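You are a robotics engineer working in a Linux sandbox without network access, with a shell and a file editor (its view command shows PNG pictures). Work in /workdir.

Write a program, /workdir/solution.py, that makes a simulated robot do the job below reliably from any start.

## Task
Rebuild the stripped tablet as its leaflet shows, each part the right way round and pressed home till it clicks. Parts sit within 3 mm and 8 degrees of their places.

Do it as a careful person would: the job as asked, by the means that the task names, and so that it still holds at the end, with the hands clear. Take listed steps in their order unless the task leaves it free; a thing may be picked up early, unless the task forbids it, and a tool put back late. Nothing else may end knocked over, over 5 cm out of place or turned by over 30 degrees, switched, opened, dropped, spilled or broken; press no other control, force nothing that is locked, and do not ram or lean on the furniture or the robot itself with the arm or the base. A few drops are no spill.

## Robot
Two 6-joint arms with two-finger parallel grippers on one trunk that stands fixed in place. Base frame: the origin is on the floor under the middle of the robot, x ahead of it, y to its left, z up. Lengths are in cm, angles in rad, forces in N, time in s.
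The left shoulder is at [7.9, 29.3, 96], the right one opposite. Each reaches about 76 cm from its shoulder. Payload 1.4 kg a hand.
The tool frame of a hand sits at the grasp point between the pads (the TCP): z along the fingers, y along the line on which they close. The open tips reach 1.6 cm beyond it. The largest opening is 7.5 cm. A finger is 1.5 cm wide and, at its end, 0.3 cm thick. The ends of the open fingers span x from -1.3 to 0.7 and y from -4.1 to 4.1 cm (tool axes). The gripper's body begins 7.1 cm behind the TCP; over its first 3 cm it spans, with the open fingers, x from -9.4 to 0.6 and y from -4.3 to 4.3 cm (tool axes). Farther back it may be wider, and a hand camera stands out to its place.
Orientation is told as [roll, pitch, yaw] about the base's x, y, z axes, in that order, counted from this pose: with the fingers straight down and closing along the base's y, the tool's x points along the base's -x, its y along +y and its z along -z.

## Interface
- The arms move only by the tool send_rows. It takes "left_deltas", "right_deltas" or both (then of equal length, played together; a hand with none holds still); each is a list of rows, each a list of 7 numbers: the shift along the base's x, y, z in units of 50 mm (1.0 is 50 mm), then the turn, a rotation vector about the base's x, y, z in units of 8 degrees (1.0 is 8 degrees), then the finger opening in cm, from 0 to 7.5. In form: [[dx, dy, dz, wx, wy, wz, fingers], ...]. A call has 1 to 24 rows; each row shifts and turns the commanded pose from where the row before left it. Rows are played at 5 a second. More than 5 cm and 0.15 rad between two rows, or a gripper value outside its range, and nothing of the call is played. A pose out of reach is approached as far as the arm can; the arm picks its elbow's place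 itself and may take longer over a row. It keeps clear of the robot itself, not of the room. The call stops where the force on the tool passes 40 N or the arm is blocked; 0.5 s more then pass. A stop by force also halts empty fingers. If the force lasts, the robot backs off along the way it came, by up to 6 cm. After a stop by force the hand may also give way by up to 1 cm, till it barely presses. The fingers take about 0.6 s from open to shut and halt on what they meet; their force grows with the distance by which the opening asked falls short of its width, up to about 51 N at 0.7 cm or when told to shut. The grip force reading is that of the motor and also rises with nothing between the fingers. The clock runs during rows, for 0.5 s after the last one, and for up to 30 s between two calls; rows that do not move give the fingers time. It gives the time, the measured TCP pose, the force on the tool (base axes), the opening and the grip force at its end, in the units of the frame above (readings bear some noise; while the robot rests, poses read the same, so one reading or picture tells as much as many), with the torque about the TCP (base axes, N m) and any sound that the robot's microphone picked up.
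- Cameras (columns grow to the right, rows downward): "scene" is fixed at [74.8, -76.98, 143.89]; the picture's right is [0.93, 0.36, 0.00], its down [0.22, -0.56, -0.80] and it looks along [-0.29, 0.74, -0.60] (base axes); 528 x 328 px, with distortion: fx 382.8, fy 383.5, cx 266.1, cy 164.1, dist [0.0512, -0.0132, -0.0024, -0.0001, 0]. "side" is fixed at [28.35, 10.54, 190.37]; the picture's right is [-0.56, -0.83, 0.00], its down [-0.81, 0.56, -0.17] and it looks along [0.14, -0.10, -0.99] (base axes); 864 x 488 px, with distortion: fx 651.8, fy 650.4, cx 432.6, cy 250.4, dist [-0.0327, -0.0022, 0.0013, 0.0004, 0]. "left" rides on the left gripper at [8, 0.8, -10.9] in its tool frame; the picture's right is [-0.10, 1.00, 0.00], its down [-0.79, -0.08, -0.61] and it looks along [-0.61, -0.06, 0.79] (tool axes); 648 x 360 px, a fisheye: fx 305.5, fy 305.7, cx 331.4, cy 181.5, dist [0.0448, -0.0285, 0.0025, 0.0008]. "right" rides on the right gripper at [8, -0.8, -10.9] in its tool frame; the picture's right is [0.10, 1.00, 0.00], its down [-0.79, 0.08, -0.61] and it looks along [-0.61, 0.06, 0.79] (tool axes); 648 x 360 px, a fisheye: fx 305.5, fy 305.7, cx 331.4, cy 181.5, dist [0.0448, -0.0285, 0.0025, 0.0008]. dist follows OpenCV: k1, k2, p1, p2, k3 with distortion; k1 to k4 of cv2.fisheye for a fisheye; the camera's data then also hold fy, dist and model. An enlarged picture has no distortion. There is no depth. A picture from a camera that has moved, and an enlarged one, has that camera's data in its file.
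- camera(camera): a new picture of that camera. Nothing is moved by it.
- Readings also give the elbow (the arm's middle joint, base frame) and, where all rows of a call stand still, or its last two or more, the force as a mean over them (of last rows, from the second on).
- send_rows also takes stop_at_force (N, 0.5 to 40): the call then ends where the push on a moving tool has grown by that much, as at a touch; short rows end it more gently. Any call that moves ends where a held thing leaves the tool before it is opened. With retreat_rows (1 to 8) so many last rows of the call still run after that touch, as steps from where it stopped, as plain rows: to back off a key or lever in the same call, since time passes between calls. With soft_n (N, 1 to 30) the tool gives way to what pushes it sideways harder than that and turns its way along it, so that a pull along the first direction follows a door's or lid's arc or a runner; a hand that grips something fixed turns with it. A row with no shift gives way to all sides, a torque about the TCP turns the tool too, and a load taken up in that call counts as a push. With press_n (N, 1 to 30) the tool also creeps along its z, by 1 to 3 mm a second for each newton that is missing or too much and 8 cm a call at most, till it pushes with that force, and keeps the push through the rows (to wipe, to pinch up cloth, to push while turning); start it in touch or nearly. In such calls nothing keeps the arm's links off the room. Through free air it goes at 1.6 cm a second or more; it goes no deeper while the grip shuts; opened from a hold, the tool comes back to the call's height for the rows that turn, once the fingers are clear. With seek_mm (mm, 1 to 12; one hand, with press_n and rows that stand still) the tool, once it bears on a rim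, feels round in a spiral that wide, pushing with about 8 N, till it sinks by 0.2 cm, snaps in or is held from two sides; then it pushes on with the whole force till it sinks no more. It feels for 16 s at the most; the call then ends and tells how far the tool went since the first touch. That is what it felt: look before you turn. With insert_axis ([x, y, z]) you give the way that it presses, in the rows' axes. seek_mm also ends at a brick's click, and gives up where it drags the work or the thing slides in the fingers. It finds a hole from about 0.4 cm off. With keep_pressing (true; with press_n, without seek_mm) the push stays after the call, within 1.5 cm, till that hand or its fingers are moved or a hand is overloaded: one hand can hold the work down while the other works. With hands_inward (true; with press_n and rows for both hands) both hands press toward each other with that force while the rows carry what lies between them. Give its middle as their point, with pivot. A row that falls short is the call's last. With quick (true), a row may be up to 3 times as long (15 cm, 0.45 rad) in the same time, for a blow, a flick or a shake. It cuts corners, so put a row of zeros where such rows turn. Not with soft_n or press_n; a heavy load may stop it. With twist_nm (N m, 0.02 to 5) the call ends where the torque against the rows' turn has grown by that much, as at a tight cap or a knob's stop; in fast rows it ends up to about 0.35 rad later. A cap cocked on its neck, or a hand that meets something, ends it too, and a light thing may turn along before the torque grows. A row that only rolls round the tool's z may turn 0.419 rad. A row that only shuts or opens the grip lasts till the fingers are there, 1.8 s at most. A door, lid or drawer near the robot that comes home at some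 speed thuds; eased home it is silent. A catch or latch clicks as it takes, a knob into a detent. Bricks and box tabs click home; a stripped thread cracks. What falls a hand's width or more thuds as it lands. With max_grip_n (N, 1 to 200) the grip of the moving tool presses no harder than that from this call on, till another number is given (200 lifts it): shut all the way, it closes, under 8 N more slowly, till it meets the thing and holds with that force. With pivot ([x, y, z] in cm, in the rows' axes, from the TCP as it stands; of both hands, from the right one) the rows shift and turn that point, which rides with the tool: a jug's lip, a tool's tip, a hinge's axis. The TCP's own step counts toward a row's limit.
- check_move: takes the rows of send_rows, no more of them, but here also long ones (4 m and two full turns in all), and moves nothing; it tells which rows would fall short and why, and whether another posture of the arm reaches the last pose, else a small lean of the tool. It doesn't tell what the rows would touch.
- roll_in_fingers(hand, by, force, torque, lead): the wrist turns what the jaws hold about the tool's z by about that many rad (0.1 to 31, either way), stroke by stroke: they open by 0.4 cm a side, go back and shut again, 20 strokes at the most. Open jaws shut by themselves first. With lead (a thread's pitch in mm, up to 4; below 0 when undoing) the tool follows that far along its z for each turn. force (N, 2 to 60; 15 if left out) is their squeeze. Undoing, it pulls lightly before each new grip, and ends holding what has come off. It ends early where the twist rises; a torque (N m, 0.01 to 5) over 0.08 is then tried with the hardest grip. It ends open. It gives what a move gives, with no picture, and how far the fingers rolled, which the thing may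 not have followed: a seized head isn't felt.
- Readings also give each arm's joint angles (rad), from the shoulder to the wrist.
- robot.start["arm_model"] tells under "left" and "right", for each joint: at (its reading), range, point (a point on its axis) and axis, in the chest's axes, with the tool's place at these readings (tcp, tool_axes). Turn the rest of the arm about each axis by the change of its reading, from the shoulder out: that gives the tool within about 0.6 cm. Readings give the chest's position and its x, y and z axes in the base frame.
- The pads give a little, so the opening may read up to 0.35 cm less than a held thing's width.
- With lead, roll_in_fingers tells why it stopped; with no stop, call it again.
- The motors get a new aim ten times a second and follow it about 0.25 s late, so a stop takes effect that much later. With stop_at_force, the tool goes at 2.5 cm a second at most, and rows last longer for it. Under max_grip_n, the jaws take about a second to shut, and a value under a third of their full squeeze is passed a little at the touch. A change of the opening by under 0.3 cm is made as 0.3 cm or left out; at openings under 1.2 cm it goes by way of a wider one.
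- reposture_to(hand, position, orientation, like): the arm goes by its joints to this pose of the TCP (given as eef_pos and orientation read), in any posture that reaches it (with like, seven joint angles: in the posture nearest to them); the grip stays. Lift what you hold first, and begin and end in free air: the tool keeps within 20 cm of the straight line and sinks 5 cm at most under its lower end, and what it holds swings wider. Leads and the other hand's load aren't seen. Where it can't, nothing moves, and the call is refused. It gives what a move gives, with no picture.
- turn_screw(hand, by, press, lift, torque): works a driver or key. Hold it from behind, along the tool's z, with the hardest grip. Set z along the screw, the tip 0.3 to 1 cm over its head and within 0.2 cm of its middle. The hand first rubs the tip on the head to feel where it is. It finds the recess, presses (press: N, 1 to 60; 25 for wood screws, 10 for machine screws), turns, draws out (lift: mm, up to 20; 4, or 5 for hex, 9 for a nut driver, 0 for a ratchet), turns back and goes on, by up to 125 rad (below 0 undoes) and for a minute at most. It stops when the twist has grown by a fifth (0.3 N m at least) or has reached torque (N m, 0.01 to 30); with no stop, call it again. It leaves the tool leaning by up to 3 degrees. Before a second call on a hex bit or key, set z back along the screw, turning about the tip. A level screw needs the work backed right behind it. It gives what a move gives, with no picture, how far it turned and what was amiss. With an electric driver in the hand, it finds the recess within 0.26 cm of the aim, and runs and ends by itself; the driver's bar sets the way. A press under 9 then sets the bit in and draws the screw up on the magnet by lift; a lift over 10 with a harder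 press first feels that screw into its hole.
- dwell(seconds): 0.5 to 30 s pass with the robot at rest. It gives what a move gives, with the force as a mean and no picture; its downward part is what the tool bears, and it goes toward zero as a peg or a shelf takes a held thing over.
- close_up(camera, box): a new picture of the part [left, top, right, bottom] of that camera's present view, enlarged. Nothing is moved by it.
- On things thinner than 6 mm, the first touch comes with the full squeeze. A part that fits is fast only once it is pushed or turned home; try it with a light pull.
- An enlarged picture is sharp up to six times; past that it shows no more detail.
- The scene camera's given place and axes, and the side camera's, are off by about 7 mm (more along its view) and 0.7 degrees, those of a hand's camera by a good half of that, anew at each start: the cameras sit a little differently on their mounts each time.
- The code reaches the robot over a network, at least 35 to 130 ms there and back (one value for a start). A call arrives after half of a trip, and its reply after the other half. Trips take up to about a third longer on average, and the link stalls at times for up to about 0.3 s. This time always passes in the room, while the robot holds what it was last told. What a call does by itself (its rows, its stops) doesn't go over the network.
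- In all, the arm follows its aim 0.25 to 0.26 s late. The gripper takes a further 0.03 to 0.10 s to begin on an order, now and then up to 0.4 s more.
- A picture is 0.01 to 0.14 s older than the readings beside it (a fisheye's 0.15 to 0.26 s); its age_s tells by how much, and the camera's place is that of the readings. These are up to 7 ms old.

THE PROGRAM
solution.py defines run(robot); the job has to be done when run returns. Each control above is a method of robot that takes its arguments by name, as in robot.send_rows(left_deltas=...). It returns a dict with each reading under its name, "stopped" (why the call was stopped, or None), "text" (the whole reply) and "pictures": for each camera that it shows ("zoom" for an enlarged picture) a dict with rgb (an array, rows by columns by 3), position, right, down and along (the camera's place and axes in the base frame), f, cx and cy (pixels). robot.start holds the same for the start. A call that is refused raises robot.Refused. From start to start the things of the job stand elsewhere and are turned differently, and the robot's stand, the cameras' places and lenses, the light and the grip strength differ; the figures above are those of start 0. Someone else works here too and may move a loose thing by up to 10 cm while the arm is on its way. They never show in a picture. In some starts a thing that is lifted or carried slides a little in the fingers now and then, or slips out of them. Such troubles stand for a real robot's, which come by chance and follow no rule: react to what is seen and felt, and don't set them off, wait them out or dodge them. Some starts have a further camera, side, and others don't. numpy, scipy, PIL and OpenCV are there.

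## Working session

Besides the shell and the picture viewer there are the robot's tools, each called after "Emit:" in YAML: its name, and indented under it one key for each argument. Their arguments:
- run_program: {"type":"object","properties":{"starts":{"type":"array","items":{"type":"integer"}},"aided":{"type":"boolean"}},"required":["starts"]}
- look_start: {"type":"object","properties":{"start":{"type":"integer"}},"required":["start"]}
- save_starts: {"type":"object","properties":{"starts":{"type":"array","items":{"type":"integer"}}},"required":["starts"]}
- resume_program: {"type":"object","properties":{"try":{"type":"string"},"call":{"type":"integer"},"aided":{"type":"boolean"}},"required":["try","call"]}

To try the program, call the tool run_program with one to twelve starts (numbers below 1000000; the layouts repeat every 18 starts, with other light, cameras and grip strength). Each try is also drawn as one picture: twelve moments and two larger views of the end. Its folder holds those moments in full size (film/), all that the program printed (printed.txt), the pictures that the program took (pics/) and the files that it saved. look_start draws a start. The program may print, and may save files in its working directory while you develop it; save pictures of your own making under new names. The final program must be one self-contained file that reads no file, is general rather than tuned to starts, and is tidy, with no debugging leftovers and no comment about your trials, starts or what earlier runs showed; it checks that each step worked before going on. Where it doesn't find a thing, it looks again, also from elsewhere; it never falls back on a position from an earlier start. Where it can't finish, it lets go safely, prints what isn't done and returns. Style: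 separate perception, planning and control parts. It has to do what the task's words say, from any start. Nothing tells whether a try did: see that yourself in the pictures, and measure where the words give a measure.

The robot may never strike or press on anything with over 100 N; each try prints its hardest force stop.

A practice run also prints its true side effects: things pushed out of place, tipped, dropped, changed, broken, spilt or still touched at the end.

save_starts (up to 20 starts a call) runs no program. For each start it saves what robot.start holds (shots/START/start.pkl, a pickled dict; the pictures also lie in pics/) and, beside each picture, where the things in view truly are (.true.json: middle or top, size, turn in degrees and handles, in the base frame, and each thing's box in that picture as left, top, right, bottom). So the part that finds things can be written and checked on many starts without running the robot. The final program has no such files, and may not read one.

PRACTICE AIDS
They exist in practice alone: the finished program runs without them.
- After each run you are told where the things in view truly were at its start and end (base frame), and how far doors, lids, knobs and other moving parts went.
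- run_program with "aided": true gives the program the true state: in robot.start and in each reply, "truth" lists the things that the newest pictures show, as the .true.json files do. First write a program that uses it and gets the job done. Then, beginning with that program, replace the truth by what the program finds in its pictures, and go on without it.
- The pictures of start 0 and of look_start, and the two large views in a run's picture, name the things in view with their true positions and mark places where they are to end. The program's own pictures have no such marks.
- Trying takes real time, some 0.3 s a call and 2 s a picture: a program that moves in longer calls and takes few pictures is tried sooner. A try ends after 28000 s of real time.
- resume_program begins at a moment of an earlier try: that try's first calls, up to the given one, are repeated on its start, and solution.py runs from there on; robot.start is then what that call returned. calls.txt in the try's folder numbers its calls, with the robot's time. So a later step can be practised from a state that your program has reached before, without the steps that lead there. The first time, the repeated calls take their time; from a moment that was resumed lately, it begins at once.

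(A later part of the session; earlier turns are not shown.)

```bash
cd /workdir; ls; ls src; wc -l src/*; cat build.py; cat solution.py | head -30
```

```text
__pycache__
a.out
alltrue.txt
am.py
an1.py
an10.py
an11.py
an2.py
an3.py
an4.py
an5.py
an6.py
an7.py
an8.py
an9.py
b.out
ba.py
build.py
cal1.py
cal2.py
common.py
core.py
dev.py
devlib.py
e1.py
e10.py
e11.py
e12.py
e13.py
e14.py
e15.py
e16.py
e17.py
e18.py
e19.py
e2.py
e20.py
e21.py
e22.py
e23.py
e24.py
e25.py
e26.py
e27.py
e28.py
e3.py
e4.py
e5.py
e6.py
e7.py
e8.py
e9.py
ed.py
exp_pick1.py
final_028.py
geo.py
hb.out
hb.pkl
hb.py
hb2.py
hb3.py
hb4.py
hk_drop.py
hk_opts.py
layouts.pkl
lg.py
mont.py
pics
plt.py
runs
shots
show.py
sm.py
solution.py
src
src_020
src_022
src_026
src_027
src_029
start0
t1.py
t10.py
t11.py
t12.py
t13.py
t14.py
t15.py
t16.py
t17.py
t18.py
t19.py
t2.py
t20.py
t21.py
t22.py
t23.py
t24.py
t25.py
t26.py
t27.py
t28.py
t3.py
t30.py
t31.py
t32.py
t33.py
t34.py
t35.py
t36.py
t37.py
t38.py
t39.py
t4.py
t40.py
t41.py
t42.py
t43.py
t44.py
t5.py
t6.py
t7.py
t8.py
t9.py
v
vt.py
xlib.py
00_head.py
10_catalogue.py
20_vision.py
25_scene.py
30_kinematics.py
35_planner.py
40_arm.py
50_skills.py
60_job.py
   114 src/00_head.py
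   283 src/10_catalogue.py
   479 src/20_vision.py
   294 src/25_scene.py
    87 src/30_kinematics.py
   325 src/35_planner.py
   217 src/40_arm.py
   427 src/50_skills.py
   394 src/60_job.py
  2620 total
"""python build.py            -> core.py (with DEV lines)
python build.py final      -> also solution.py (self-contained)
python build.py dev "k=v"  -> also solution.py stub calling dev.main(robot, k=v)"""
import glob,sys,re
src=''.join(open(f).read() for f in sorted(glob.glob('/workdir/src/*.py')))
open('/workdir/core.py','w').write(src.rstrip()+'\n')
if len(sys.argv)>1 and sys.argv[1]=='final':
    out='\n'.join(l for l in src.split('\n') if not l.endswith('# DEV'))
    out=re.sub(r'\n+(# =====+\n# \w)',r'\n\n\n\1',out).rstrip()+'\n'
    compile(out,'solution.py','exec'); open('/workdir/solution.py','w').write(out); print(len(out.split('\n')),'lines')
if len(sys.argv)>1 and sys.argv[1]=='dev':
    open('/workdir/solution.py','w').write("import sys; sys.path.insert(0,'/workdir')\nimport dev\ndef run(robot): dev.main(robot,%s)\n"%(sys.argv[2] if len(sys.argv)>2 else ''))
import sys; sys.path.insert(0,'/workdir')
import dev
def run(robot): dev.main(robot,)
```

```bash
cd /workdir; cat src/00_head.py src/10_catalogue.py
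```

```text
"""Rebuild the stripped tablet in the order of its leaflet.

Layout of this file
  geometry    rigid transforms
  catalogue   shape, print and seat of every part, and the order of the leaflet
  perception  pictures, search and edge fitting of the catalogue's models
  planning    arm kinematics, choice of hand and grip
  control     friction-aware arm motion, looking, picking, placing, pressing
  job         the leaflet's steps with their checks and retries

Lengths are in cm, angles in rad, forces in N.
"""
import contextlib
import copy
import functools
import itertools
from collections import namedtuple

import cv2
import numpy as np
from scipy.linalg import block_diag, eigh
from scipy.spatial.transform import Rotation


# ============================================================================
# Geometry
# ============================================================================

def pose(xyz=(0, 0, 0), rot=None):
    """A 4x4 transform from a position and a rotation matrix."""
    T = np.eye(4)
    T[:3, 3] = xyz
    if rot is not None:
        T[:3, :3] = rot
    return T


def turn(rotvec):
    return cv2.Rodrigues(np.asarray(rotvec, float))[0]


def rotvec(R):
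    return Rotation.from_matrix(R[:3, :3]).as_rotvec()


def flat(x, y, z=0.0, yaw=0.0):
    """The pose of a thing that lies level."""
    return pose((x, y, z), turn((0, 0, yaw)))


def inv(T):
    return pose(-T[:3, :3].T @ T[:3, 3], T[:3, :3].T)


def apply(T, points):
    return np.asarray(points, float) @ T[:3, :3].T + T[:3, 3]


def step(xi):
    """A small motion (shift, rotation vector) as a transform."""
    return pose(xi[:3], turn(xi[3:]))


def unstep(T):
    return np.r_[T[:3, 3], rotvec(T)]


def wrap(angle):
    return (angle + np.pi) % (2 * np.pi) - np.pi


def yaw_of(T):
    return np.arctan2(T[1, 0] - T[0, 1], T[0, 0] + T[1, 1])


def tilt_of(T):
    return np.arccos(np.clip(T[2, 2], -1, 1))


def levelled(T, z=None):
    return flat(T[0, 3], T[1, 3], T[2, 3] if z is None else z, yaw_of(T))


def lifted(T, height):
    return flat(0, 0, height) @ T


def at_height(T, camera, z):
    """A pose moved along a camera's line of sight to a height."""
    eye, ray = camera[:3, 3], T[:3, 3] - camera[:3, 3]
    return pose(eye + ray * (z - eye[2]) / ray[2], T[:3, :3])


def apart(A, B):
    """Distance between two poses as seen from above."""
    return np.linalg.norm(A[:2, 3] - B[:2, 3])


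def angle_between(A, B):
    return np.arccos(np.clip((np.sum(A[:3, :3] * B[:3, :3]) - 1) / 2, -1, 1))


def unit(v):
    return v / np.maximum(np.linalg.norm(v, axis=-1, keepdims=True), 1e-9)


class Setback(Exception):
    """A step did not go as meant; the job takes stock and tries again."""
def TRACE(*args): pass  # DEV
def LOG(*args): pass  # DEV
def MOTION(*args): pass  # DEV
def REPORT(*args): pass  # DEV
def TRUTH(*args): pass  # DEV
def CHECKPOINT(*args): pass  # DEV

# ============================================================================
# Catalogue
# ============================================================================
# A model is a pile of upright prisms in painting order; a print is a prism of
# no height. Its frame lies at the middle of its underside, turned as in the
# leaflet: x to the right, y towards the main board's end, z up.

Block = namedtuple("Block", "outline foot z0 z1 colour shiny")

BLACK, DARK, SILVER, WHITE = (35, 35, 37), (66, 66, 70), (190, 190, 190), (215, 212, 208)
GOLD, ORANGE, RED, YELLOW = (200, 170, 75), (195, 100, 35), (180, 50, 48), (195, 170, 55)
GREEN, BLUE, PURPLE, COPPER = (55, 125, 72), (55, 92, 150), (118, 68, 145), (190, 108, 55)
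GREY, WALL, MAT, BENCH = (165, 165, 165), (46, 46, 48), (52, 98, 94), (195, 190, 170)

WALL_TOP = 0.125        # height of the guide walls round a seat


def rounded(x, y, w, h, r=0.0):
    """Anticlockwise outline of a rectangle with rounded corners."""
    if r == 0:
        return np.array([(x + w / 2, y + h / 2), (x - w / 2, y + h / 2),
                         (x - w / 2, y - h / 2), (x + w / 2, y - h / 2)])
    rx, ry = min(r, w / 2), min(r, h / 2)
    count = 3 if r < 0.2 else 5 if r < 1.5 else 10
    points = []
    for k, (sx, sy) in enumerate(((1, 1), (-1, 1), (-1, -1), (1, -1))):
        for a in np.linspace(k, k + 1, count) * np.pi / 2:
            points.append((x + sx * (w / 2 - rx) + rx * np.cos(a),
                           y + sy * (h / 2 - ry) + ry * np.sin(a)))
    points = np.array(points)
    return points[np.linalg.norm(points - np.roll(points, 1, 0), axis=1) > 1e-6]


def box(x, y, w, h, z0, z1, colour, r=0.0, shiny=False):
    outline = rounded(x, y, w, h, r)
    return Block(outline, outline, z0, z1, colour, shiny)


def mark(x, y, w, h, z, colour, r=0.0, shiny=False):
    return box(x, y, w, h, z, z, colour, r, shiny)


def fence(x, y, w, h, z0, z1, bevel, colour):
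    """The bevelled guide walls round a seat; long sides have only their ends walled."""
    walls, outer = [], 0.095 + bevel
    for side, (length, across, order) in itertools.product((-1, 1), ((w, h, 1), (h, w, -1))):
        for at, run in [(0, length)] if length < 2.4 else [(length / 2 - 0.3, 0.6), (0.3 - length / 2, 0.6)]:
            top, foot = (rounded(*np.add((x, y), (at, side * (across / 2 + outer - thick / 2))[::order]),
                                 *(run, thick)[::order]) for thick in (0.055, 0.055 + bevel))
            walls.append(Block(top, foot, z0, z1, colour, False))
    return walls


class Model:
    """Blocks, with points along their edges for fitting, and a skin and a relief for keeping clear."""

    CELL = 0.05

    def __init__(self, blocks, level=0.0):
        self.blocks = blocks
        self.level = level      # it is painted over whatever lies lower than this above its underside
        rows = []
        for index, b in enumerate(blocks):
            for lower, (outline, z) in enumerate([(b.outline, b.z1), (b.foot, b.z0)][:1 + (b.z1 > b.z0)]):
                for start, end in zip(outline, np.roll(outline, -1, 0)):
                    length = np.linalg.norm(end - start)
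                    count = max(1, int(length / 0.1))
                    at = start + np.outer((np.arange(count) + 0.5) / count, end - start)
                    rest = (z, *(end - start) / length, 0, index, lower)
                    rows.append(np.c_[at, np.tile(rest, (count, 1))])
        rows = np.vstack(rows)
        self.points, self.tangents = rows[:, :3], rows[:, 3:6]
        self.owner, self.lower = rows[:, 6].astype(int), rows[:, 7] > 0
        self.shiny = np.array([b.shiny for b in blocks])[self.owner]
        self.low, self.high = self.points.min(0), self.points.max(0)
        self.size = self.high - self.low
        self.radius = np.linalg.norm(self.points[:, :2], axis=1).max()
        self.middle = np.array([0, 0, self.high[2] / 2])
        self.corners = np.c_[rounded(0, 0, *self.size[:2]), np.zeros(4)]
        solid = np.array([b.z1 > b.z0 for b in blocks])[self.owner]
        centres = np.array([b.outline.mean(0) for b in blocks])[self.owner]
        rim, inward = self.points[solid], np.c_[centres - self.points[:, :2], np.zeros(len(centres))][solid]
        self.skin = np.vstack([(rim + share * inward)[::stride] for share, stride in ((0, 2), (0.35, 3), (0.7, 5))])
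        self.relief = np.full((self.size[1::-1] / self.CELL).astype(int) + 5, -9, np.float32)
        for b in blocks:
            cv2.fillConvexPoly(self.relief, self.cells(b.foot).astype(np.int32), b.z1)

    def underside(self):
        """The model without its print, turned over about its y axis."""
        return Model([b._replace(outline=b.foot[::-1] * (-1, 1), foot=b.outline[::-1] * (-1, 1), z0=-b.z1, z1=-b.z0)
                      for b in self.blocks[::-1] if b.z1 > b.z0], self.level)

    def cells(self, points):
        return np.round((points[:, :2] - self.low[:2]) / self.CELL).astype(int) + 2

    def height(self, points):
        """The top surface's height over each point; far below where there is none."""
        column, row = np.clip(self.cells(points), 0, np.array(self.relief.shape[::-1]) - 1).T
        return self.relief[row, column]


def main_board():
    top = 0.28
    return Model([box(0, 0, 9.2, 4.0, 0, 0.23, (50, 103, 62), 0.2),
                  mark(0, 0, 5.8, 3.8, top, (38, 92, 52)),
                  mark(-1.39, 0.53, 1.63, 1.22, top, BLACK), mark(1.8, 0.57, 1.05, 1.15, top, BLACK),
                  mark(0, -1.25, 1.3, 0.55, top, GOLD),
                  *fence(-1.4, 0.6, 2.6, 2.2, top, 0.33, 0.04, SILVER),
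                  *fence(1.8, 0.6, 1.8, 2.2, top, 0.33, 0.04, SILVER)])


def socket_board():
    return Model([box(0, 0, 4.4, 1.6, 0, 0.21, BLUE, 0.1), mark(0, 0.43, 1.02, 0.47, 0.22, GOLD),
                  box(0, -0.43, 0.85, 0.66, 0.21, 0.5, SILVER, 0.05, True)])


def shield_can(w):
    holes = [mark(i * w * 0.228, j * 0.5, w * 0.092, 0.2, 0.29, (55, 55, 60), 1.0)
             for i in (-1, 0, 1) for j in (-1, 0, 1)]
    return Model([box(0, 0, w - 0.02, 2.17, 0, 0.25, SILVER, 0.08, True), *holes])


def heat_sink():
    outer_fins = [box(0, side * 1.01, 5.54, 0.17, 0.14, 0.3, COPPER) for side in (-1, 1)]
    return Model([box(0, 0, 5.6, 2.2, 0, 0.14, COPPER, 0.08), *outer_fins])


def ribbon():
    top = 0.34
    corners = np.array([(0, 4.3), (-0.42, 3.45), (0.42, 3.45)])
    arrow = Block(corners, corners, top, top, WHITE, False)
    return Model([box(0, -5.0, 1.4, 0.7, 0, top, BLACK), box(0, 5.0, 1.4, 0.7, 0, top, DARK, 0, True),
                  box(0, 0, 1.2, 9.3, top - 0.03, top, (180, 100, 32)), arrow])


def modem():
    return Model([box(0, 0, 2.2, 3.0, 0, 0.15, (45, 78, 135), 0.1),
                  box(0, 0.3, 2.1, 2.3, 0.15, 0.38, (145, 145, 145), 0.08, True),
                  mark(0, 0.29, 1.9, 2.0, 0.41, WHITE), mark(0.02, 0.02, 0.8, 0.88, 0.41, (85, 85, 85))])


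def selfie_camera():
    return Model([box(0, 0, 1.1, 1.6, 0, 0.52, PURPLE, 0.1), mark(0, 0.2, 0.34, 0.34, 0.54, WHITE, 1.0),
                  mark(0, -0.58, 0.92, 0.36, 0.54, (175, 100, 65))])


def rear_camera():
    return Model([box(0, 0, 1.4, 1.9, 0, 0.7, BLACK, 0.1), mark(0, -0.72, 1.22, 0.36, 0.7, (185, 110, 68))])


def motor():
    return Model([box(0, 0, 1.3, 1.3, 0, 0.46, RED, 0.65), mark(0, 0, 1.0, 1.0, 0.47, SILVER, 0.5, True)])


def headphone_socket():
    return Model([box(0, 0, 1.6, 1.0, 0, 0.57, GREEN, 0.1), mark(0.48, 0, 0.42, 0.82, 0.59, GOLD, 0, True)])


def antenna():
    top, copper = 0.54, (175, 135, 65)
    trace = [(-1.15, 0.03, 0.11, 0.6), (-0.86, 0.27, 0.68, 0.11), (-0.56, 0, 0.11, 0.64),
             (-0.29, -0.27, 0.64, 0.11), (-0.02, 0, 0.11, 0.64), (0.26, 0.27, 0.66, 0.11)]
    return Model([box(0, 0, 2.8, 1.0, 0, top, (205, 200, 190), 0.1, True), mark(0.98, 0, 0.52, 0.52, top, RED, 0.26),
                  *[mark(*t, top, copper) for t in trace]])


def speaker():
    top = 0.73
    slots = [mark(0, 0.19 + 0.232 * k, 1.1, 0.11, top, BLACK) for k in range(6)]
    return Model([box(0, 0, 2.0, 3.6, 0, 0.7, (45, 45, 45), 0.15), mark(0, 0.75, 1.55, 1.65, top, SILVER, 0.3),
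                  *slots, mark(-0.36, -1.39, 0.37, 0.36, top, GOLD), mark(0.36, -1.39, 0.37, 0.36, top, GOLD)])


def battery():
    top = 0.64
    return Model([box(0, 0, 5.6, 8.4, 0, top, (185, 183, 182), 0.15, True),
                  mark(0, 3.94, 5.42, 0.33, top, YELLOW), mark(0, -3.94, 5.42, 0.33, top, YELLOW),
                  mark(0, 3.95, 1.6, 0.5, top, RED), mark(1.52, 2.62, 1.31, 1.31, top, (115, 113, 112))])


def cover():
    top = 0.88
    feet = [mark(sx * 10.78, sy * 6.8, 2.0, 2.0, 0.99, ORANGE, 0.7) for sx, sy in ((-1, -1), (1, -1), (1, 1))]
    posts = [box(0, sy * 2.62, 2.0, 0.8, 1.05, 2.38, ORANGE, 0.1) for sy in (-1, 1)]
    return Model([box(0, 0, 24, 16, 0, top, DARK, 1.2), *feet, mark(-11.13, 7.1, 1.2, 1.2, 0.99, ORANGE, 0.4),
                  mark(-9.2, 5.71, 1.7, 1.72, 1.02, SILVER, 0.85), mark(-9.2, 5.71, 1.3, 1.3, 1.04, BLACK, 0.65),
                  mark(0, 0, 6.86, 6.86, 0.99, (40, 40, 43), 3.42), *posts,
                  box(0, 0, 2.36, 6.18, 2.38, 3.11, ORANGE, 0.2)], top)


MODELS = {
    "main board": main_board(), "socket board": socket_board(),
    "large can": shield_can(2.6), "small can": shield_can(1.8),
    "heat sink": heat_sink(), "ribbon": ribbon(), "modem": modem(),
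    "selfie camera": selfie_camera(), "rear camera": rear_camera(),
    "motor": motor(), "headphone socket": headphone_socket(),
    "antenna": antenna(), "speaker": speaker(), "battery": battery(), "cover": cover(),
}

# Parts that look the same after this much of a turn.
SYMMETRY = {"large can": np.pi, "small can": np.pi, "heat sink": np.pi, "motor": 0.01}

# How a part is handled: the height of the fingertips above its underside,
# the size of what they close on, and where it is pressed home.
Handling = namedtuple("Handling", "tips size spots", defaults=(None, ((0, 0),)))
HANDLING = {
    "main board": Handling(-0.12), "socket board": Handling(-0.12, spots=((0, -0.4),)),
    "large can": Handling(-0.12), "small can": Handling(-0.12), "heat sink": Handling(-0.12),
    "ribbon": Handling(0.0, spots=((0, 0), (0, 5.0), (0, -5.0))),
    "modem": Handling(-0.06), "selfie camera": Handling(0.14), "rear camera": Handling(0.25),
    "motor": Handling(0.0), "headphone socket": Handling(0.17), "antenna": Handling(0.15),
    "speaker": Handling(0.25), "battery": Handling(0.24),
    "cover": Handling(1.9, (2.36, 6.18), ((0, 0), (-8, -3), (8, 3))),
}

# The leaflet's steps in order: the kind of part, the middle of its underside
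# in the shell (whose frame lies on its floor), and the colour that marks it.
# Those of ON_MAIN_BOARD follow that board's play in its own seat.
Seat = namedtuple("Seat", "kind at colour")
SEATS = [
    Seat("main board", (0, 5.4, 0), GREEN), Seat("socket board", (0, -6.6, 0), BLUE),
    Seat("large can", (-1.4, 6.0, 0.23), None), Seat("small can", (1.8, 6.0, 0.23), None),
    Seat("heat sink", (0, 6.0, 0.55), None),
    Seat("ribbon", (0, -1.05, 0.27), None),
    Seat("modem", (-9.4, 1.4, 0), WHITE), Seat("selfie camera", (-6.4, 6.2, 0), PURPLE),
    Seat("rear camera", (-9.2, 5.6, 0), BLACK),
    Seat("motor", (8.4, -1.0, 0), RED), Seat("headphone socket", (10.6, 0.2, 0), GREEN),
    Seat("antenna", (7.4, 6.6, 0), (205, 190, 145)), Seat("antenna", (9.6, 3.6, 0), (205, 190, 145)),
    Seat("speaker", (-9.2, -5.0, 0), BLACK), Seat("speaker", (9.2, -5.0, 0), BLACK),
    Seat("battery", (-4.0, -1.2, 0), YELLOW), Seat("battery", (4.0, -1.2, 0), YELLOW),
    Seat("cover", (0, 0, 0.13), None),
]
ON_MAIN_BOARD = "large can", "small can", "heat sink"

PROUD = 0.11            # a part stands this far above its seat till it clicks
MAT_TOP = 74.2          # height of the work mat
MAT_THICKNESS = 0.2
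MAT_MIDDLE, MAT_HALF = (0, 1), (44, 19)     # the mat's extent round the place where the shell is laid out
SHELL_FLOOR = 0.35      # the shell's floor above the mat
TRAY_FLOOR = 0.45       # a tray's floor above the mat
PEDESTAL = 0.72         # a part on its pedestal above the tray's floor


def shell():
    blocks = [box(0, 0, 24, 16, -SHELL_FLOOR, 0.13, WALL, 1.2), mark(0, 0, 23.56, 15.56, 0.02, GREY, 1.0)]
    for seat in SEATS:
        if seat.colour:
            (x, y, _), (w, h, _) = seat.at, MODELS[seat.kind].size
            blocks += [mark(x, y, 0.6 * w, 0.6 * h, 0, seat.colour), *fence(x, y, w, h, 0, WALL_TOP, 0.095, WALL)]
    for side in (-1, 1):        # the clips for the cover
        blocks += [box(side * 11.68, y, 0.2, 1.0, 0, 0.32, WALL) for y in (-2.18, 5.82)]
        blocks += [box(side * 5.54, y, 1.0, 0.2, 0, 0.32, WALL) for y in (-7.7, 7.67)]
    return Model(blocks, -9)


def tray(rows):
    """A tray's model and its pedestals as (kind, x, y); parts lie 3 cm apart in centred rows."""
    sizes = [np.array([MODELS[kind].size[:2] for kind in row]) for row in rows]
    widths = [s[:, 0].sum() + 3 * (len(s) - 1) for s in sizes]
    depth = sum(s[:, 1].max() + 3 for s in sizes) - 3
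    blocks, places = [box(0, 0, max(widths) + 1.6, depth + 1.6, -0.33, 0, GREY, 0.5)], []
    y = -depth / 2
    for row, size, width in zip(rows, sizes, widths):
        x, middle = -width / 2, y + size[:, 1].max() / 2
        for kind, (w, h) in zip(row, size):
            places.append((kind, x + w / 2, middle))
            foot = max(w - 1, 0.7 * w), max(h - 1, 0.7 * h)
            blocks.append(box(x + w / 2, middle, *foot, 0, PEDESTAL - 0.05, (58, 98, 138)))
            x += w + 3
        y += size[:, 1].max() + 3
    return Model(blocks, -9), places


MODELS["shell"] = shell()
TRAYS = {}
MODELS["large tray"], TRAYS["large tray"] = tray([
    ["large can", "small can", "heat sink", "modem"], ["main board", "socket board", "motor"],
    ["battery", "battery", "ribbon"]])
MODELS["small tray"], TRAYS["small tray"] = tray([
    ["rear camera", "selfie camera", "headphone socket", "antenna"], ["speaker", "speaker", "antenna"]])
```

```bash
cd /workdir; cat src/35_planner.py src/40_arm.py
```

```text
def leaning(yaw, pitch, spin=0.0):
    """The hand's axes with the fingers leaning by `pitch` towards the direction `yaw`."""
    return turn((0, 0, yaw)) @ turn((0, -pitch, 0)) @ DOWN @ turn((0, 0, spin))


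def self_clearance(tool):
    """How far the hand's camera and the wrist stay from the robot's shoulders and platform."""
    x, y, z = apply(tool, CAMERA)
    return min(np.hypot(x - 6, abs(y) - 30) - 13, max(x - 20.5, z - 92), apply(tool, WRIST)[0] - 23)


Grip = namedtuple("Grip", "cost hand width")    # the hand's pose in the part's frame
Hold = namedtuple("Hold", "cost arm grip pose opening")     # a grip on a part at a pose
Poke = namedtuple("Poke", "cost arm hand tip")  # closed fingers; `tip` is their lowest point in the hand

CAMERA, WRIST = (8.0, 0, -10.9), (-4.4, 0, -16.6)       # in the tool's frame
FINGER_THICKNESS = 0.35
BULK = np.array([(x, side * y, z) for side in (-1, 1) for x, y, z in (
    (0.3, 4.3, -8.7), (-9.9, 4.3, -8.7), (-9.9, 1.4, -8.7), (2, 6.5, -12), (-6, 6.5, -12),
    (11.3, 2.5, -10.2), (11.3, 0.5, -10.2))])
BLADE = np.array([(x, 0, -depth) for depth in (0, 0.4, 1.0, 2.5)
                  for x in np.linspace(0, -FINGER_END - 1.02 * depth, 4)])


def fingertips(hand, opening):
    """Points along the ends of both fingers."""
    return apply(hand, np.vstack([BLADE[:4] + (0, side * (opening / 2 + 0.2), 0) for side in (-1, 1)]))


def grips(kind):
    """Every way of taking a part from above, the handiest first."""
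    handling = HANDLING[kind]
    size = handling.size or MODELS[kind].size[:2]
    found = []
    for quarter, degrees in itertools.product(range(4), (0, 10, 20, 28, 34, 38, -10, -20, -30)):
        length, width = size[quarter % 2], size[1 - quarter % 2]
        if width > OPEN - 1:
            continue
        pitch, yaw = np.radians(degrees), quarter * np.pi / 2
        back = np.interp(degrees, (-30, -20, 0, 10, 20, 35), (0.9, 0.85, 0.5, 0.4, 0.25, 0.08))
        height = handling.tips + FINGER_END * max(0, -np.sin(pitch))
        for offset in (length / 2 - 1) * np.array((0, -0.5, 0.5, -1, 1) if length > 3.4 else (0,)):
            cost = np.interp(degrees, (-30, -10, 0, 10, 20, 28, 38), (4.0, 1.0, 0.1, 0, 0.4, 1.5, 6.0))
            cost += 0.35 * abs(offset) + 0.5 * (width > length + 1)
            hand = pose(turn((0, 0, yaw)) @ (offset - back, 0, height), leaning(yaw, pitch))
            found.append(Grip(cost, hand, width))
    return sorted(found, key=lambda grip: grip.cost)


class Planner:
    """Chooses hands, grips and resting places by what they cost in reach and room."""

    HANDOVER = 4.0      # the cost of laying a part down on the way

    def __init__(self, scene, arms):
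        self.scene, self.arms = scene, arms
        self.berth = None       # where the shell is to lie while it is worked on
        self.snags = []         # arms and hand poses with which the present step has gone wrong

    def stretch(self, point):
        """How far a point is from the nearer shoulder, as seen from above."""
        return min(np.linalg.norm(point[:2] - arm.chain.points[0, :2]) for arm in self.arms)

    def choose_berth(self):
        """Have the shell drawn nearer if its far seats are at the end of the arms' reach."""
        excess = self.stretch(apply(self.scene.mat, (0, 6, 0))) - 52
        self.berth = self.scene.mat @ flat(0, -min(excess, 9.0) if excess > 2 else 0)

    def on_berth(self, model, T):
        """Whether a model at a pose lies in the shell's way to its berth."""
        corners = apply(inv(self.berth) @ T, model.corners)[:, :2]
        return ((corners.min(0) < (12.8, 8)) & (corners.max(0) > (-12.8, -9))).all()

    def stance(self, arm, hand, anchor, skip=()):
        """What it costs an arm to hold its hand at a pose; None if it can't."""
        if arm.chain.inverse(hand @ inv(HAND))[1] < -3:
            return None
        tool = arm.belief.tool(hand, anchor, 1)
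        q, room = arm.chain.inverse(tool)
        if room < 0.55 or arm.chain.inverse(lifted(tool, 5))[1] < 0.3 or self_clearance(tool) < 0:
            return None
        bulk = apply(hand, BULK)
        if (bulk[:, 2] - self.scene.ground(bulk, skip)).min() < 0.35:
            return None
        snags = sum(other is arm and apart(T, hand) < 2.5 and angle_between(T, hand) < 0.3 for other, T in self.snags)
        return (1.2 * max(0, 2.5 - room) + 4 * max(0, 1.5 - room) + 2 * max(0, abs(q[4] - np.pi / 2) - 0.6)
                + 0.15 * abs(q[5]) + 1.5 * snags)

    def finger_room(self, thing, hand, width, floor):
        """How far each finger can stand off a part before it meets something that rises above its floor."""
        offsets = np.arange(0.06, 1.7, 0.12)
        points = np.array([BLADE + (0, side * (width / 2 + offset), 0) for offset in offsets for side in (-1, 1)])
        points = apply(hand, points.reshape(-1, 3))
        ground = self.scene.ground(points, [thing])
        depth = np.where(ground > floor + 0.03, ground - points[:, 2], 0).reshape(len(offsets), -1).max(1)
        return np.r_[offsets[depth > 0.1], 1.8][0] - 0.06 - FINGER_THICKNESS

    def hold(self, arm, thing, grip, T, anchor, picking):
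        """The hold of a grip on a thing at the pose T; None if the arm can't get there."""
        cost = self.stance(arm, T @ grip.hand, anchor, [thing])
        if cost is None:
            return None
        floor = T[2, 3] if tilt_of(T) < 0.6 else apply(T, thing.model.skin)[:, 2].min()
        room = self.finger_room(thing, T @ grip.hand, grip.width, floor + 0.1 * (picking and not thing.firm))
        gap = np.clip(room - 0.2, 0.3, 1.0) if picking else 0.25
        cost += 2 * max(0, (0.9 if picking else 0.6) - room) + 25 * max(0, (0.35 if picking else 0.2) - room)
        return Hold(cost, arm, grip, T, min(OPEN, grip.width + 2 * gap))

    def holds(self, thing, T, anchor, picking, options=None):
        options = options or itertools.product(self.arms, grips(thing.kind))
        return [h for h in (self.hold(arm, thing, grip, T, anchor, picking) for arm, grip in options) if h]

    def landing(self, thing, start, goal, anchor):
        """The best hold with which a grip ends at the goal. A part that is out of
        level reach is put down on its near edge and let fall flat."""
        options = []
        for roll in (0, 0.05, 0.1, 0.15, 0.2, 0.25, 0.3, 0.36):
            drop = start.grip.width * np.sin(roll)
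            for side in (-1, 1) if roll else (1,):
                across = unit(start.grip.hand[:3, 1] * (1, 1, 0)) * side
                edge = pose(-across * start.grip.width / 2)
                T = goal @ edge @ pose(rot=turn(np.cross(across, (0, 0, roll)))) @ inv(edge)
                end = self.hold(start.arm, thing, start.grip, T, anchor, False)
                if end:
                    options.append(end._replace(cost=end.cost + 6 * drop + 12 * roll))
            if options and (not roll or len(options) > 2) or thing.kind != "main board":
                break
        return min(options, key=lambda h: h.cost, default=None)

    def resting_places(self, thing, off_shell, margin=0.7):
        """Level, free places to lay a thing down for a while, with their anchors."""
        shell, model, places = self.scene.bases["shell"], thing.model, []
        if thing.kind == "cover":
            for name, yaw in itertools.product(TRAYS, np.radians(np.arange(0, 360, 30))):
                tray = self.scene.bases[name]
                T = tray.pose @ flat(0, 0, 0, yaw)
                places.append((levelled(T, self.scene.under(model, T, [thing]).max() - 0.7), tray.anchor))
            return places
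        spots = [(x, y) for x in range(-24, 25, 4) for y in (-12.5, 12.5)]
        spots += [(x, y) for x in (-21, -17, 17, 21) for y in (-8, -4, 0, 4)]
        spots += [] if off_shell else [(x, -1.2) for x in (-4, 0, 4)]
        pending = apart(shell.pose, self.berth) > 2.5 and not any(t.fixed for t in self.scene.things)
        for (x, y), yaw in itertools.product(spots, np.radians(np.arange(0, 360, 45))):
            T = (self.berth if pending and off_shell else shell.pose) @ flat(x, y, 0, yaw)
            heights = self.scene.under(model, T, [thing], margin)
            if np.ptp(heights) < 0.05 and heights.min() > MAT_TOP - 0.05 and not (off_shell and heights.max() > MAT_TOP):
                places.append((levelled(T, heights.max()), self.scene.nearest_anchor(T)))
        return places

    def route(self, thing, goal, starts, aside=False):
        """The next leg of a thing's way to the goal as (one of the holds to start with, hold at
        its end, the end's anchor, whether that is the goal); None if no hand can take it."""
        shell = self.scene.bases["shell"].anchor
        starts = sorted((s._replace(cost=s.cost + s.grip.cost) for s in starts), key=lambda h: h.cost)
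        best, bound = None, np.inf
        for start in () if aside else starts:
            end = self.landing(thing, start, goal, shell) if start.cost < bound else None
            if end and start.cost + end.cost < bound:
                best, bound = (start, end, shell, True), start.cost + end.cost
        if not starts or bound < starts[0].cost + self.HANDOVER:
            return best
        lasts = [self.landing(thing, Hold(0, arm, grip, None, None), goal, shell)
                 for arm, grip in itertools.product(self.arms, grips(thing.kind))]
        lasts = sorted((h._replace(cost=h.cost + h.grip.cost) for h in lasts if h), key=lambda h: h.cost)
        for T, anchor in self.resting_places(thing, aside or thing.kind == "battery"):
            if not thing.holder and apart(T, thing.pose) < 3 and abs(wrap(yaw_of(T) - yaw_of(thing.pose))) < 0.4:
                continue
            onward = self.cheapest(thing, lasts, T, anchor, True, 20)
            rest = onward[0] if onward else 25 + 4 * abs(wrap(yaw_of(T) - yaw_of(goal))) + 0.2 * T[0, 3]
            rest += self.HANDOVER + 0.03 * apart(T, goal)
            first = self.cheapest(thing, starts, T, anchor, False, bound - rest)
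            if first:
                best, bound = (*first[1:], anchor, False), first[0] + rest
        return best

    def cheapest(self, thing, holds, T, anchor, picking, bound):
        """Of holds sorted by cost, the one whose grip also does best at T, as (cost, it, its hold at T)."""
        best = None
        for hold in holds:
            if hold.cost >= bound:
                break
            other = self.hold(hold.arm, thing, hold.grip, T, anchor, picking)
            if other and hold.cost + other.cost < bound:
                bound = hold.cost + other.cost
                best = bound, hold, other
        return best

    def rescues(self, thing):
        """Every hold on a toppled part that closes along one of its level edges."""
        T, model, holds = thing.pose, thing.model, []
        if thing.kind == "motor":
            T = T @ flat(0, 0, 0, np.arctan2(T[2, 1], T[2, 0]))
        floor = apply(T, model.skin)[:, 2].min()
        for k, side, degrees, arm in itertools.product((0, 1), (-1, 1), (-26, -13, 0, 13, 26, 33, 38), self.arms):
            across, along = side * T[:3, k], T[:3, 1 - k]
            if abs(across[2]) > 0.55 or model.size[k] > OPEN - 1:
                continue
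            down = unit(np.cross(across, np.cross(across, (0, 0, 1))))
            R = np.c_[np.cross(across, down), across, down] @ turn((0, -np.radians(degrees), 0))
            tip = np.average(BLADE[:4], 0, np.exp(-BLADE[:4] @ R[2] / 0.1))
            for offset in (0, -1, 1)[:3 if model.size[1 - k] > 2.5 else 1]:
                spot = apply(T, model.middle) + along * offset * min(3.5, 0.8 * model.size[1 - k] / 2 - 0.4)
                spot[2] = max(spot[2] - 0.35, floor + 0.5 * abs(across[2]) * model.size[k])
                grip = Grip(4 * abs(across[2]) + (degrees / 45) ** 2, inv(thing.pose) @ pose(spot - R @ tip, R), model.size[k])
                holds.append(self.hold(arm, thing, grip, thing.pose, thing.anchor, True))
        return [hold._replace(cost=hold.cost + hold.grip.cost) for hold in holds if hold]

    def releases(self, thing, start, turning):
        """The leans at which a held part, if let go, falls the right way up or at least onto its
        side, or else stays as it lay, as (cost, lean, the hand's height over the ground)."""
        model, part = thing.model, inv(start.grip.hand)
        across = np.argmax(np.abs(start.grip.hand[:2, 1]))
        tipping = np.arctan2(model.size[2], model.size[1 - across])     # on its side, it stands a lean of this much
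        for pitch in np.radians(np.arange(-84, 85, 4)):
            R = pose(rot=leaning(0, pitch))
            lowest = apply(R @ part, model.skin)[:, 2].min()
            height = max(-lowest, 0.1 - apply(R, BLADE)[:, 2].min(), 1.2 - apply(R, BULK)[:, 2].min())
            tilt, fall = tilt_of(R @ part), height + lowest
            if not turning:
                yield 8 * abs(tilt - tilt_of(thing.pose)) + 8 * fall, pitch, height
            elif tilt < np.pi / 2 - tipping - 0.25:
                yield 1.5 * tilt + 2 * fall + 0.1 * height, pitch, height
            elif abs(tilt - np.pi / 2) < tipping - 0.1 and tilt_of(thing.pose) > 2.2:
                yield 7 + 8 * fall, pitch, height

    def righting(self, thing, turning):
        """How to turn a toppled part back, or without turning to lay it where that is easier, as (hold
        on it, the hand's pose to let it go at, anchor); None if there is no way."""
        plans = sorted(((start.cost + cost, start, pitch, height) for start in self.rescues(thing)
                        for cost, pitch, height in self.releases(thing, start, turning)), key=lambda plan: plan[0])
        places = [(T, anchor) for T, anchor in self.resting_places(thing, True, 2.0)]
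        places = list({tuple(T[:2, 3].round()): (T, anchor) for T, anchor in places}.values())
        best, bound = None, np.inf
        for cost, start, pitch, height in plans[:80]:
            for (T, anchor), yaw in itertools.product(places, np.radians(np.arange(0, 360, 30))):
                stretch = np.linalg.norm(T[:2, 3] - start.arm.chain.points[0, :2])
                total = cost + 0.03 * apart(T, thing.pose) + 0.15 * max(0, abs(stretch - 40) - 7)
                hands = [pose(T[:3, 3] + (0, 0, height), leaning(yaw, pitch))]
                hands += [] if turning else [pose(T[:3, 3] + (0, 0, 0.1), leaning(yaw, np.radians(38)))]
                for hand in hands:
                    stance = self.stance(start.arm, hand, anchor, [thing]) if total < bound - 0.3 else None
                    total += np.inf if stance is None else stance
                if total < bound:
                    best, bound = (start, hands[0], anchor), total
        return best

    def poke(self, thing, point, force, prefer=None, shift=(0, 0, 0)):
        """The best way to put closed fingers on a point of a thing, push down and then
        move by a shift; None if there is none."""
        options = []
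        for arm, degrees, swing, spin in itertools.product(
< truncated lines 254-261 >
... * (arm is not prefer), arm, hand, tip))
        best = None
        for option in sorted(options, key=lambda o: o.cost):
            if best and option.cost >= best.cost:
                break
            cost = self.stance(option.arm, option.hand, thing.anchor)
            if cost is None or any(shift) and self.stance(option.arm, pose(shift) @ option.hand, thing.anchor) is None:
                continue
            chain = option.arm.chain
            q = chain.inverse(option.arm.belief.tool(option.hand, thing.anchor, 1))[0]
            aim = chain.forward(q - force * chain.lever(q, point)[2] / STIFFNESS)
            blade = apply(option.hand, np.vstack([BLADE + (0, y, 0) for y in (-0.5, 0.5)]))
            cost += option.cost + 10 * max(0, (self.scene.ground(blade, [thing]) - blade[:, 2]).max() + 0.05)
            cost += max(0, -self_clearance(aim)) + 5 * max(0, -chain.inverse(aim)[1])
            if best is None or cost < best.cost:
                best = option._replace(cost=cost)
        return best

    def haul(self, thing):
        """The slide over free ground after which a thing is easiest to take, as (cost, shift)."""
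        model, options = thing.model, [(np.inf, None)]
        floor = self.scene.under(model, thing.pose, [thing]).max()
        for angle in np.radians(np.arange(0, 360, 20)):
            for distance in np.arange(1.5, 16, 1.5):
                shift = distance * np.array([np.cos(angle), np.sin(angle), 0])
                T = pose(shift) @ thing.pose
                heights = self.scene.under(model, T, [thing], 0.2 * min(distance - 1.5, 2))
                if heights.max() > floor + 0.05 or heights.min() < min(floor, MAT_TOP) - 0.05 and shift[0] > -1 or T[0, 3] < self.berth[0, 3] - 4:
                    break
                T = levelled(T, np.percentile(heights, 72))
                starts = self.holds(thing, T, thing.anchor, True) if distance > 2 else []
                cost = min((h.cost + h.grip.cost for h in starts), default=0.5 * self.stretch(T[:3, 3]) - 10)
                fall = max(0, apply(thing.pose, model.skin)[:, 2].min() - T[2, 3])
                options.append((cost + 0.25 * distance + (2 if model.radius > 4 else 15) * fall, shift))
        return min(options, key=lambda option: option[0])

    def post(self, eye):
        """A hand pose beside the shell from which it sees in under a cover that the other hand holds."""
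        shell, side, options = self.scene.bases["shell"], np.sign(eye.chain.points[0, 1]), []
        for swing, degrees, distance in itertools.product((0.55, 0.3, 0, -0.3), (26, 18, 32), (36, 42)):
            R = leaning(yaw_of(shell.pose) + (swing if side > 0 else np.pi - swing), np.radians(degrees))
            hand = pose(apply(shell.pose, (-4 * side, 0, 0)) - R @ (eye.mount[:3, 3] + distance * SIGHT_LINE), R)
            cost = self.stance(eye, hand, shell.anchor)
            if cost is not None:
                options.append((cost - 2 * abs(swing) + abs(degrees - 26) / 8 + distance / 6, hand))
        if not options:
            raise Setback("nowhere to look from")
        return min(options, key=lambda option: option[0])[1]

    def vantage(self, point, anchor, distance, arms=None, normal=(0, 0, 0)):
        """An arm and a hand pose from which a point shows in the middle of the close view,
        and a face with the given normal shows broadly."""
        best = None
        for arm, degrees, yaw, extra in itertools.product(
                arms or self.arms, (0, -12, 12, 24, 33), np.radians(np.arange(-120, 121, 20)), (0, 6, 12, 18, 26, 36)):
            R = leaning(yaw, np.radians(degrees))
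            cost = (degrees / 14) ** 2 + extra / 5 - 14 * abs(R @ SIGHT_LINE @ normal)
            cost += 0.02 * np.linalg.norm(point[:2] - arm.chain.points[0, :2]) + 0.5 * arm.parked
            if best and cost >= best[0]:
                continue
            hand = pose(point - R @ (arm.mount[:3, 3] + (distance + extra) * SIGHT_LINE), R)
            stance = self.stance(arm, hand, anchor)
            if stance is not None and (best is None or cost + stance < best[0]):
                best = cost + stance, arm, hand
        return best and best[1:]


# ============================================================================
# Control
# ============================================================================

PLAY = np.array([0.010, 0.028, 0.015, 0.019, 0.019, 0.014])     # how far a sliding joint trails its aim
BACKLASH = np.array([0.0027, 0, 0, 0, 0, 0])                    # how far a link may stay behind its motor
SHOULDER = np.eye(6)[1]                                         # the joint that raises and lowers the arm
CLOSE_VIEW = [200, 10, 460, 200]                                # the fingertips and what lies round them


class Arm:
    """One arm, steered joint by joint so that each joint's friction can be made up for."""

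    def __init__(self, robot, side):
        self.robot, self.side = robot, side
        self.chain = Chain(robot.start, side)
        self.belief = Belief(self.chain)
        self.q = None
        self.read(robot.start)
        self.command, self.aim, self.opening = self.tool, self.q, OPEN
        self.told_mount = inv(self.tool) @ Picture(robot.start["pictures"][side]).told
        self.mount = inv(HAND) @ self.told_mount
        self.play = np.array([PLAY, PLAY])      # going up, going down
        self.parked, self.clicks, self.pops = False, 0, 0

    # -- readings

    def read(self, reply):
        """Joint angles, sharpened by the finer reading of the tool's pose."""
        q, position, angles, self.width = (np.array(reply[f"{self.side}_{name}"], float)
                                           for name in ("joint angles", "eef_pos", "orientation", "width"))
        q, R = q[JOINTS], Rotation.from_euler("xyz", angles).as_matrix() @ DOWN
        now, scale = self.chain.forward(q), np.repeat([0.1, 1.0], 3)
        error = np.r_[position - now[:3, 3], rotvec(R @ now[:3, :3].T)] * scale
        J = self.chain.jacobian(q) * scale[:, None]
        self.update(q + np.linalg.solve(J.T @ J + np.eye(6), J.T @ error))

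    def update(self, q):
        self.q = q if self.q is None else np.clip(self.q, q - BACKLASH, q + BACKLASH)
        self.tool = self.chain.forward(self.q)

    def hand(self, anchor):
        return self.belief.hand(self.q, anchor)

    def camera(self, anchor):
        return self.hand(anchor) @ self.mount

    def picture(self, view=CLOSE_VIEW):
        picture = Picture(self.robot.close_up(camera=self.side, box=view)["pictures"]["zoom"])
        self.update(self.chain.solve(picture.told @ inv(self.told_mount)))
        hide_hand(picture, self.mount, self.width)
        return picture

    def lever(self, anchor, point):
        """Shift of a point (in the hand's frame) per radian of each joint."""
        wrist = apply(inv(self.chain.tool @ HAND), self.chain.wrist)
        reach = self.hand(anchor)[:3, :3] @ (point - wrist)
        return self.chain.lever(self.q, apply(self.tool @ HAND, wrist) + reach)

    # -- raw motion

    def play_rows(self, rows, **options):
        """Returns what cut the rows short, if anything did."""
        try:
            reply = self.robot.send_rows(**{f"{self.side}_deltas": rows}, **options)
        except self.robot.Refused as refusal:
            return str(refusal)
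        self.read(reply)
        lines = reply["text"].splitlines()
        sounds = [line for line in lines if line.startswith("heard")]
        self.clicks += sum("snap" in sound or "click" in sound for sound in sounds)
        self.pops += sum("pop" in sound for sound in sounds)
        [LOG("   HEARD", line) for line in lines if "heard" in line]  # DEV
        return reply["stopped"] or next((line for line in lines if "out of reach" in line), None)

    def send(self, aims, **options):
        """Play joint aims, one a row."""
        rows, stride = [], 2.95 if options.get("quick") else 0.98
        aims = self.chain.within(aims, 0.015)
        for aim in aims:
            T = self.chain.forward(aim)
            shift, spin = T[:3, 3] - self.command[:3, 3], rotvec(T[:3, :3] @ self.command[:3, :3].T)
            count = int(max(np.linalg.norm(shift) / 5, np.linalg.norm(spin) / 0.15) / stride) + 1
            rows += [(np.r_[shift / 5, np.degrees(spin) / 8] / count).tolist() + [self.opening]] * count
            self.command = T
        self.aim = aims[-1]
        before = self.q  # DEV
        for first in range(0, len(rows), 24):
            trouble = self.play_rows(rows[first:first + 24], **options)
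            if trouble:
                self.recover()
                raise Setback(trouble)
        MOTION(self, before, aims)  # DEV

    def recover(self):
        """After a stop the command is lost: draw back and set it anew."""
        for _ in range(3):
            outward = (self.tool[:3, 3] - self.chain.points[0]) * (1, 1, 0)
            away = unit(unit(outward) * np.clip((38 - np.linalg.norm(outward)) / 25, -0.6, 0.6) + (0, 0, 1))
            self.play_rows([[*(0.25 * away).tolist(), 0, 0, 0, self.opening]] * 4)
            if self.reposture(self.chain.within(self.chain.inverse(pose(away) @ self.tool)[0], 0.15)):
                return
        self.command = self.tool

    def reposture(self, q):
        """Go to joint angles in one swing; this also tells where the command stands."""
        T = self.chain.forward(q)
        angles = Rotation.from_matrix(T[:3, :3] @ DOWN).as_euler("xyz")
        try:
            reply = self.robot.reposture_to(hand=self.side, position=T[:3, 3].tolist(), orientation=angles.tolist(),
                                            like=np.insert(self.q, 2, 0).tolist())
        except self.robot.Refused:
            return False
        self.read(reply)
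        self.aim, self.command = q, T
        return not reply["stopped"]

    def synchronise(self):
        """Set the command anew: hard pushes and the other arm's stops shift it unannounced."""
        self.reposture(self.chain.within(self.rest(), 0.03))

    def fingers(self, opening, **options):
        """Open or shut the fingers, in a row of their own so that it lasts till they are there."""
        if np.abs(self.rest() - self.aim).max() > 0.003:
            self.relax()
        self.opening = float(np.clip(opening, 0, OPEN))
        self.send([self.aim], **options)

    # -- motion that makes up for friction

    def lead(self, direction):
        """How far the aim must run ahead of joints that are to move that way, or to stay."""
        return np.where(direction > 0, self.play[0], np.where(direction < 0, -self.play[1], (self.play[0] - self.play[1]) / 2))

    def rest(self):
        """The aim at which no joint is urged either way."""
        return self.q + self.lead(np.zeros(6))

    def follow(self, path, load=None):
        """Move through joint angles, one a row, and come to rest at the last.
        `load` is added to the aims; without one the move also measures the friction."""
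        path = np.array([self.q, *path])
        direction, aims, run = np.zeros(6), [], np.zeros(6)
        for k in range(1, len(path)):
            ahead = path[min(k + 2, len(path) - 1)] - path[k - 1]
            turning = np.where(np.abs(ahead) > 0.003, np.sign(ahead), direction)
            run = np.where(turning == direction, run, 0) + np.abs(path[k] - path[k - 1])
            direction = turning
            aims.append(path[k] + self.lead(direction) + (0 if load is None else load))
        self.send(aims + aims[-1:])
        if load is None:
            self.learn(direction * (run > 0.015))

    def learn(self, direction):
        """Take note of how far the joints that have just slid freely stay behind their aims."""
        lag = np.clip((self.aim - self.q) * direction, 0.2 * PLAY, 2.5 * PLAY)
        for row, way in enumerate((1, -1)):
            self.play[row] += np.where(direction == way, 0.35 * (lag - self.play[row]), 0)

    def line(self, start, end, pace):
        """Joint angles from start to end, eased, with the tool's height changing evenly
        and its camera clear of the robot."""
        A, B = self.chain.forward(start), self.chain.forward(end)
        length = max(np.linalg.norm(B[:3, 3] - A[:3, 3]) / pace, np.abs(end - start).max() / 0.11)
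        path = []
        for share in np.linspace(0, 1, int(1.25 * length) + 3)[1:-1]:
            share = 0.5 * share + 0.25 * (1 - np.cos(np.pi * share))
            T = self.chain.forward(start + share * (end - start))
            T[2, 3] = A[2, 3] + share * (B[2, 3] - A[2, 3])
            T[:2, 3] += unit(T[:2, 3] - self.chain.points[0, :2]) * max(0, -1 - self_clearance(T))
            path.append(self.chain.inverse(T)[0])
        return path + [end]

    def glide(self, goal, pace=1.5, load=None):
        self.follow(self.line(self.q, goal, pace), load)

    def travel(self, above, goal, pace=4.0):
        """Straight up to one posture and across to another."""
        rise = self.line(self.q, above, 2.0) if np.abs(above - self.q).max() > 0.004 else []
        self.follow(rise + self.line(above, goal, pace))

    def nudge(self, steps):
        """Turn stuck wrist joints by a few milliradians with short pulses."""
        if np.abs(steps).max() > 0.024:
            steps = steps * (np.abs(steps) > 0.008)
            return self.follow([self.q + steps / 2, self.q + steps])
        way, count = np.sign(steps) * (np.abs(steps) > 0.0008), int(np.abs(steps).max() / 0.008) + 1
        self.send([self.q + self.lead(way) + way * (0.007 + 2.8 * np.abs(steps) / count), self.rest()] * count)

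    def sink(self, depth, touching=False):
        """Lower the tool (or raise it) by the shoulder alone, while friction holds the other joints.
        Unless it may be touching something, it goes on till it has got there. Returns how far it sank."""
        rate, height = -self.chain.jacobian(self.q)[2, 1], self.tool[2, 3]
        goal, way = self.q[1] + depth / rate, np.sign(depth / rate) * SHOULDER
        for _ in range(1 if touching else 4):
            start, run = self.q + self.lead(way), (goal - self.q[1]) * SHOULDER
            start += way * max(0, way @ (self.aim - start))
            before, count = self.q, int(abs(run[1] * rate) / 0.35) + 2
            self.send([start + run * min(1, k / count) for k in range(1, count + 2)])
            if not touching and way @ (self.q - before) > 0.004:
                self.learn(way)
            if (goal - self.q[1]) * way[1] * abs(rate) < 0.12 + 0.15 * abs(depth):
                break
        self.relax()
        return height - self.tool[2, 3]

    def dwell(self, seconds):
        self.read(self.robot.dwell(seconds=seconds))

    def relax(self):
        """Take the urge off the joints, so that none slips on later."""
        self.send([self.rest()])

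    def ramp(self, aim, count):
        self.send([self.aim + (aim - self.aim) * min(1, k / count) for k in range(1, count + 2)])
```

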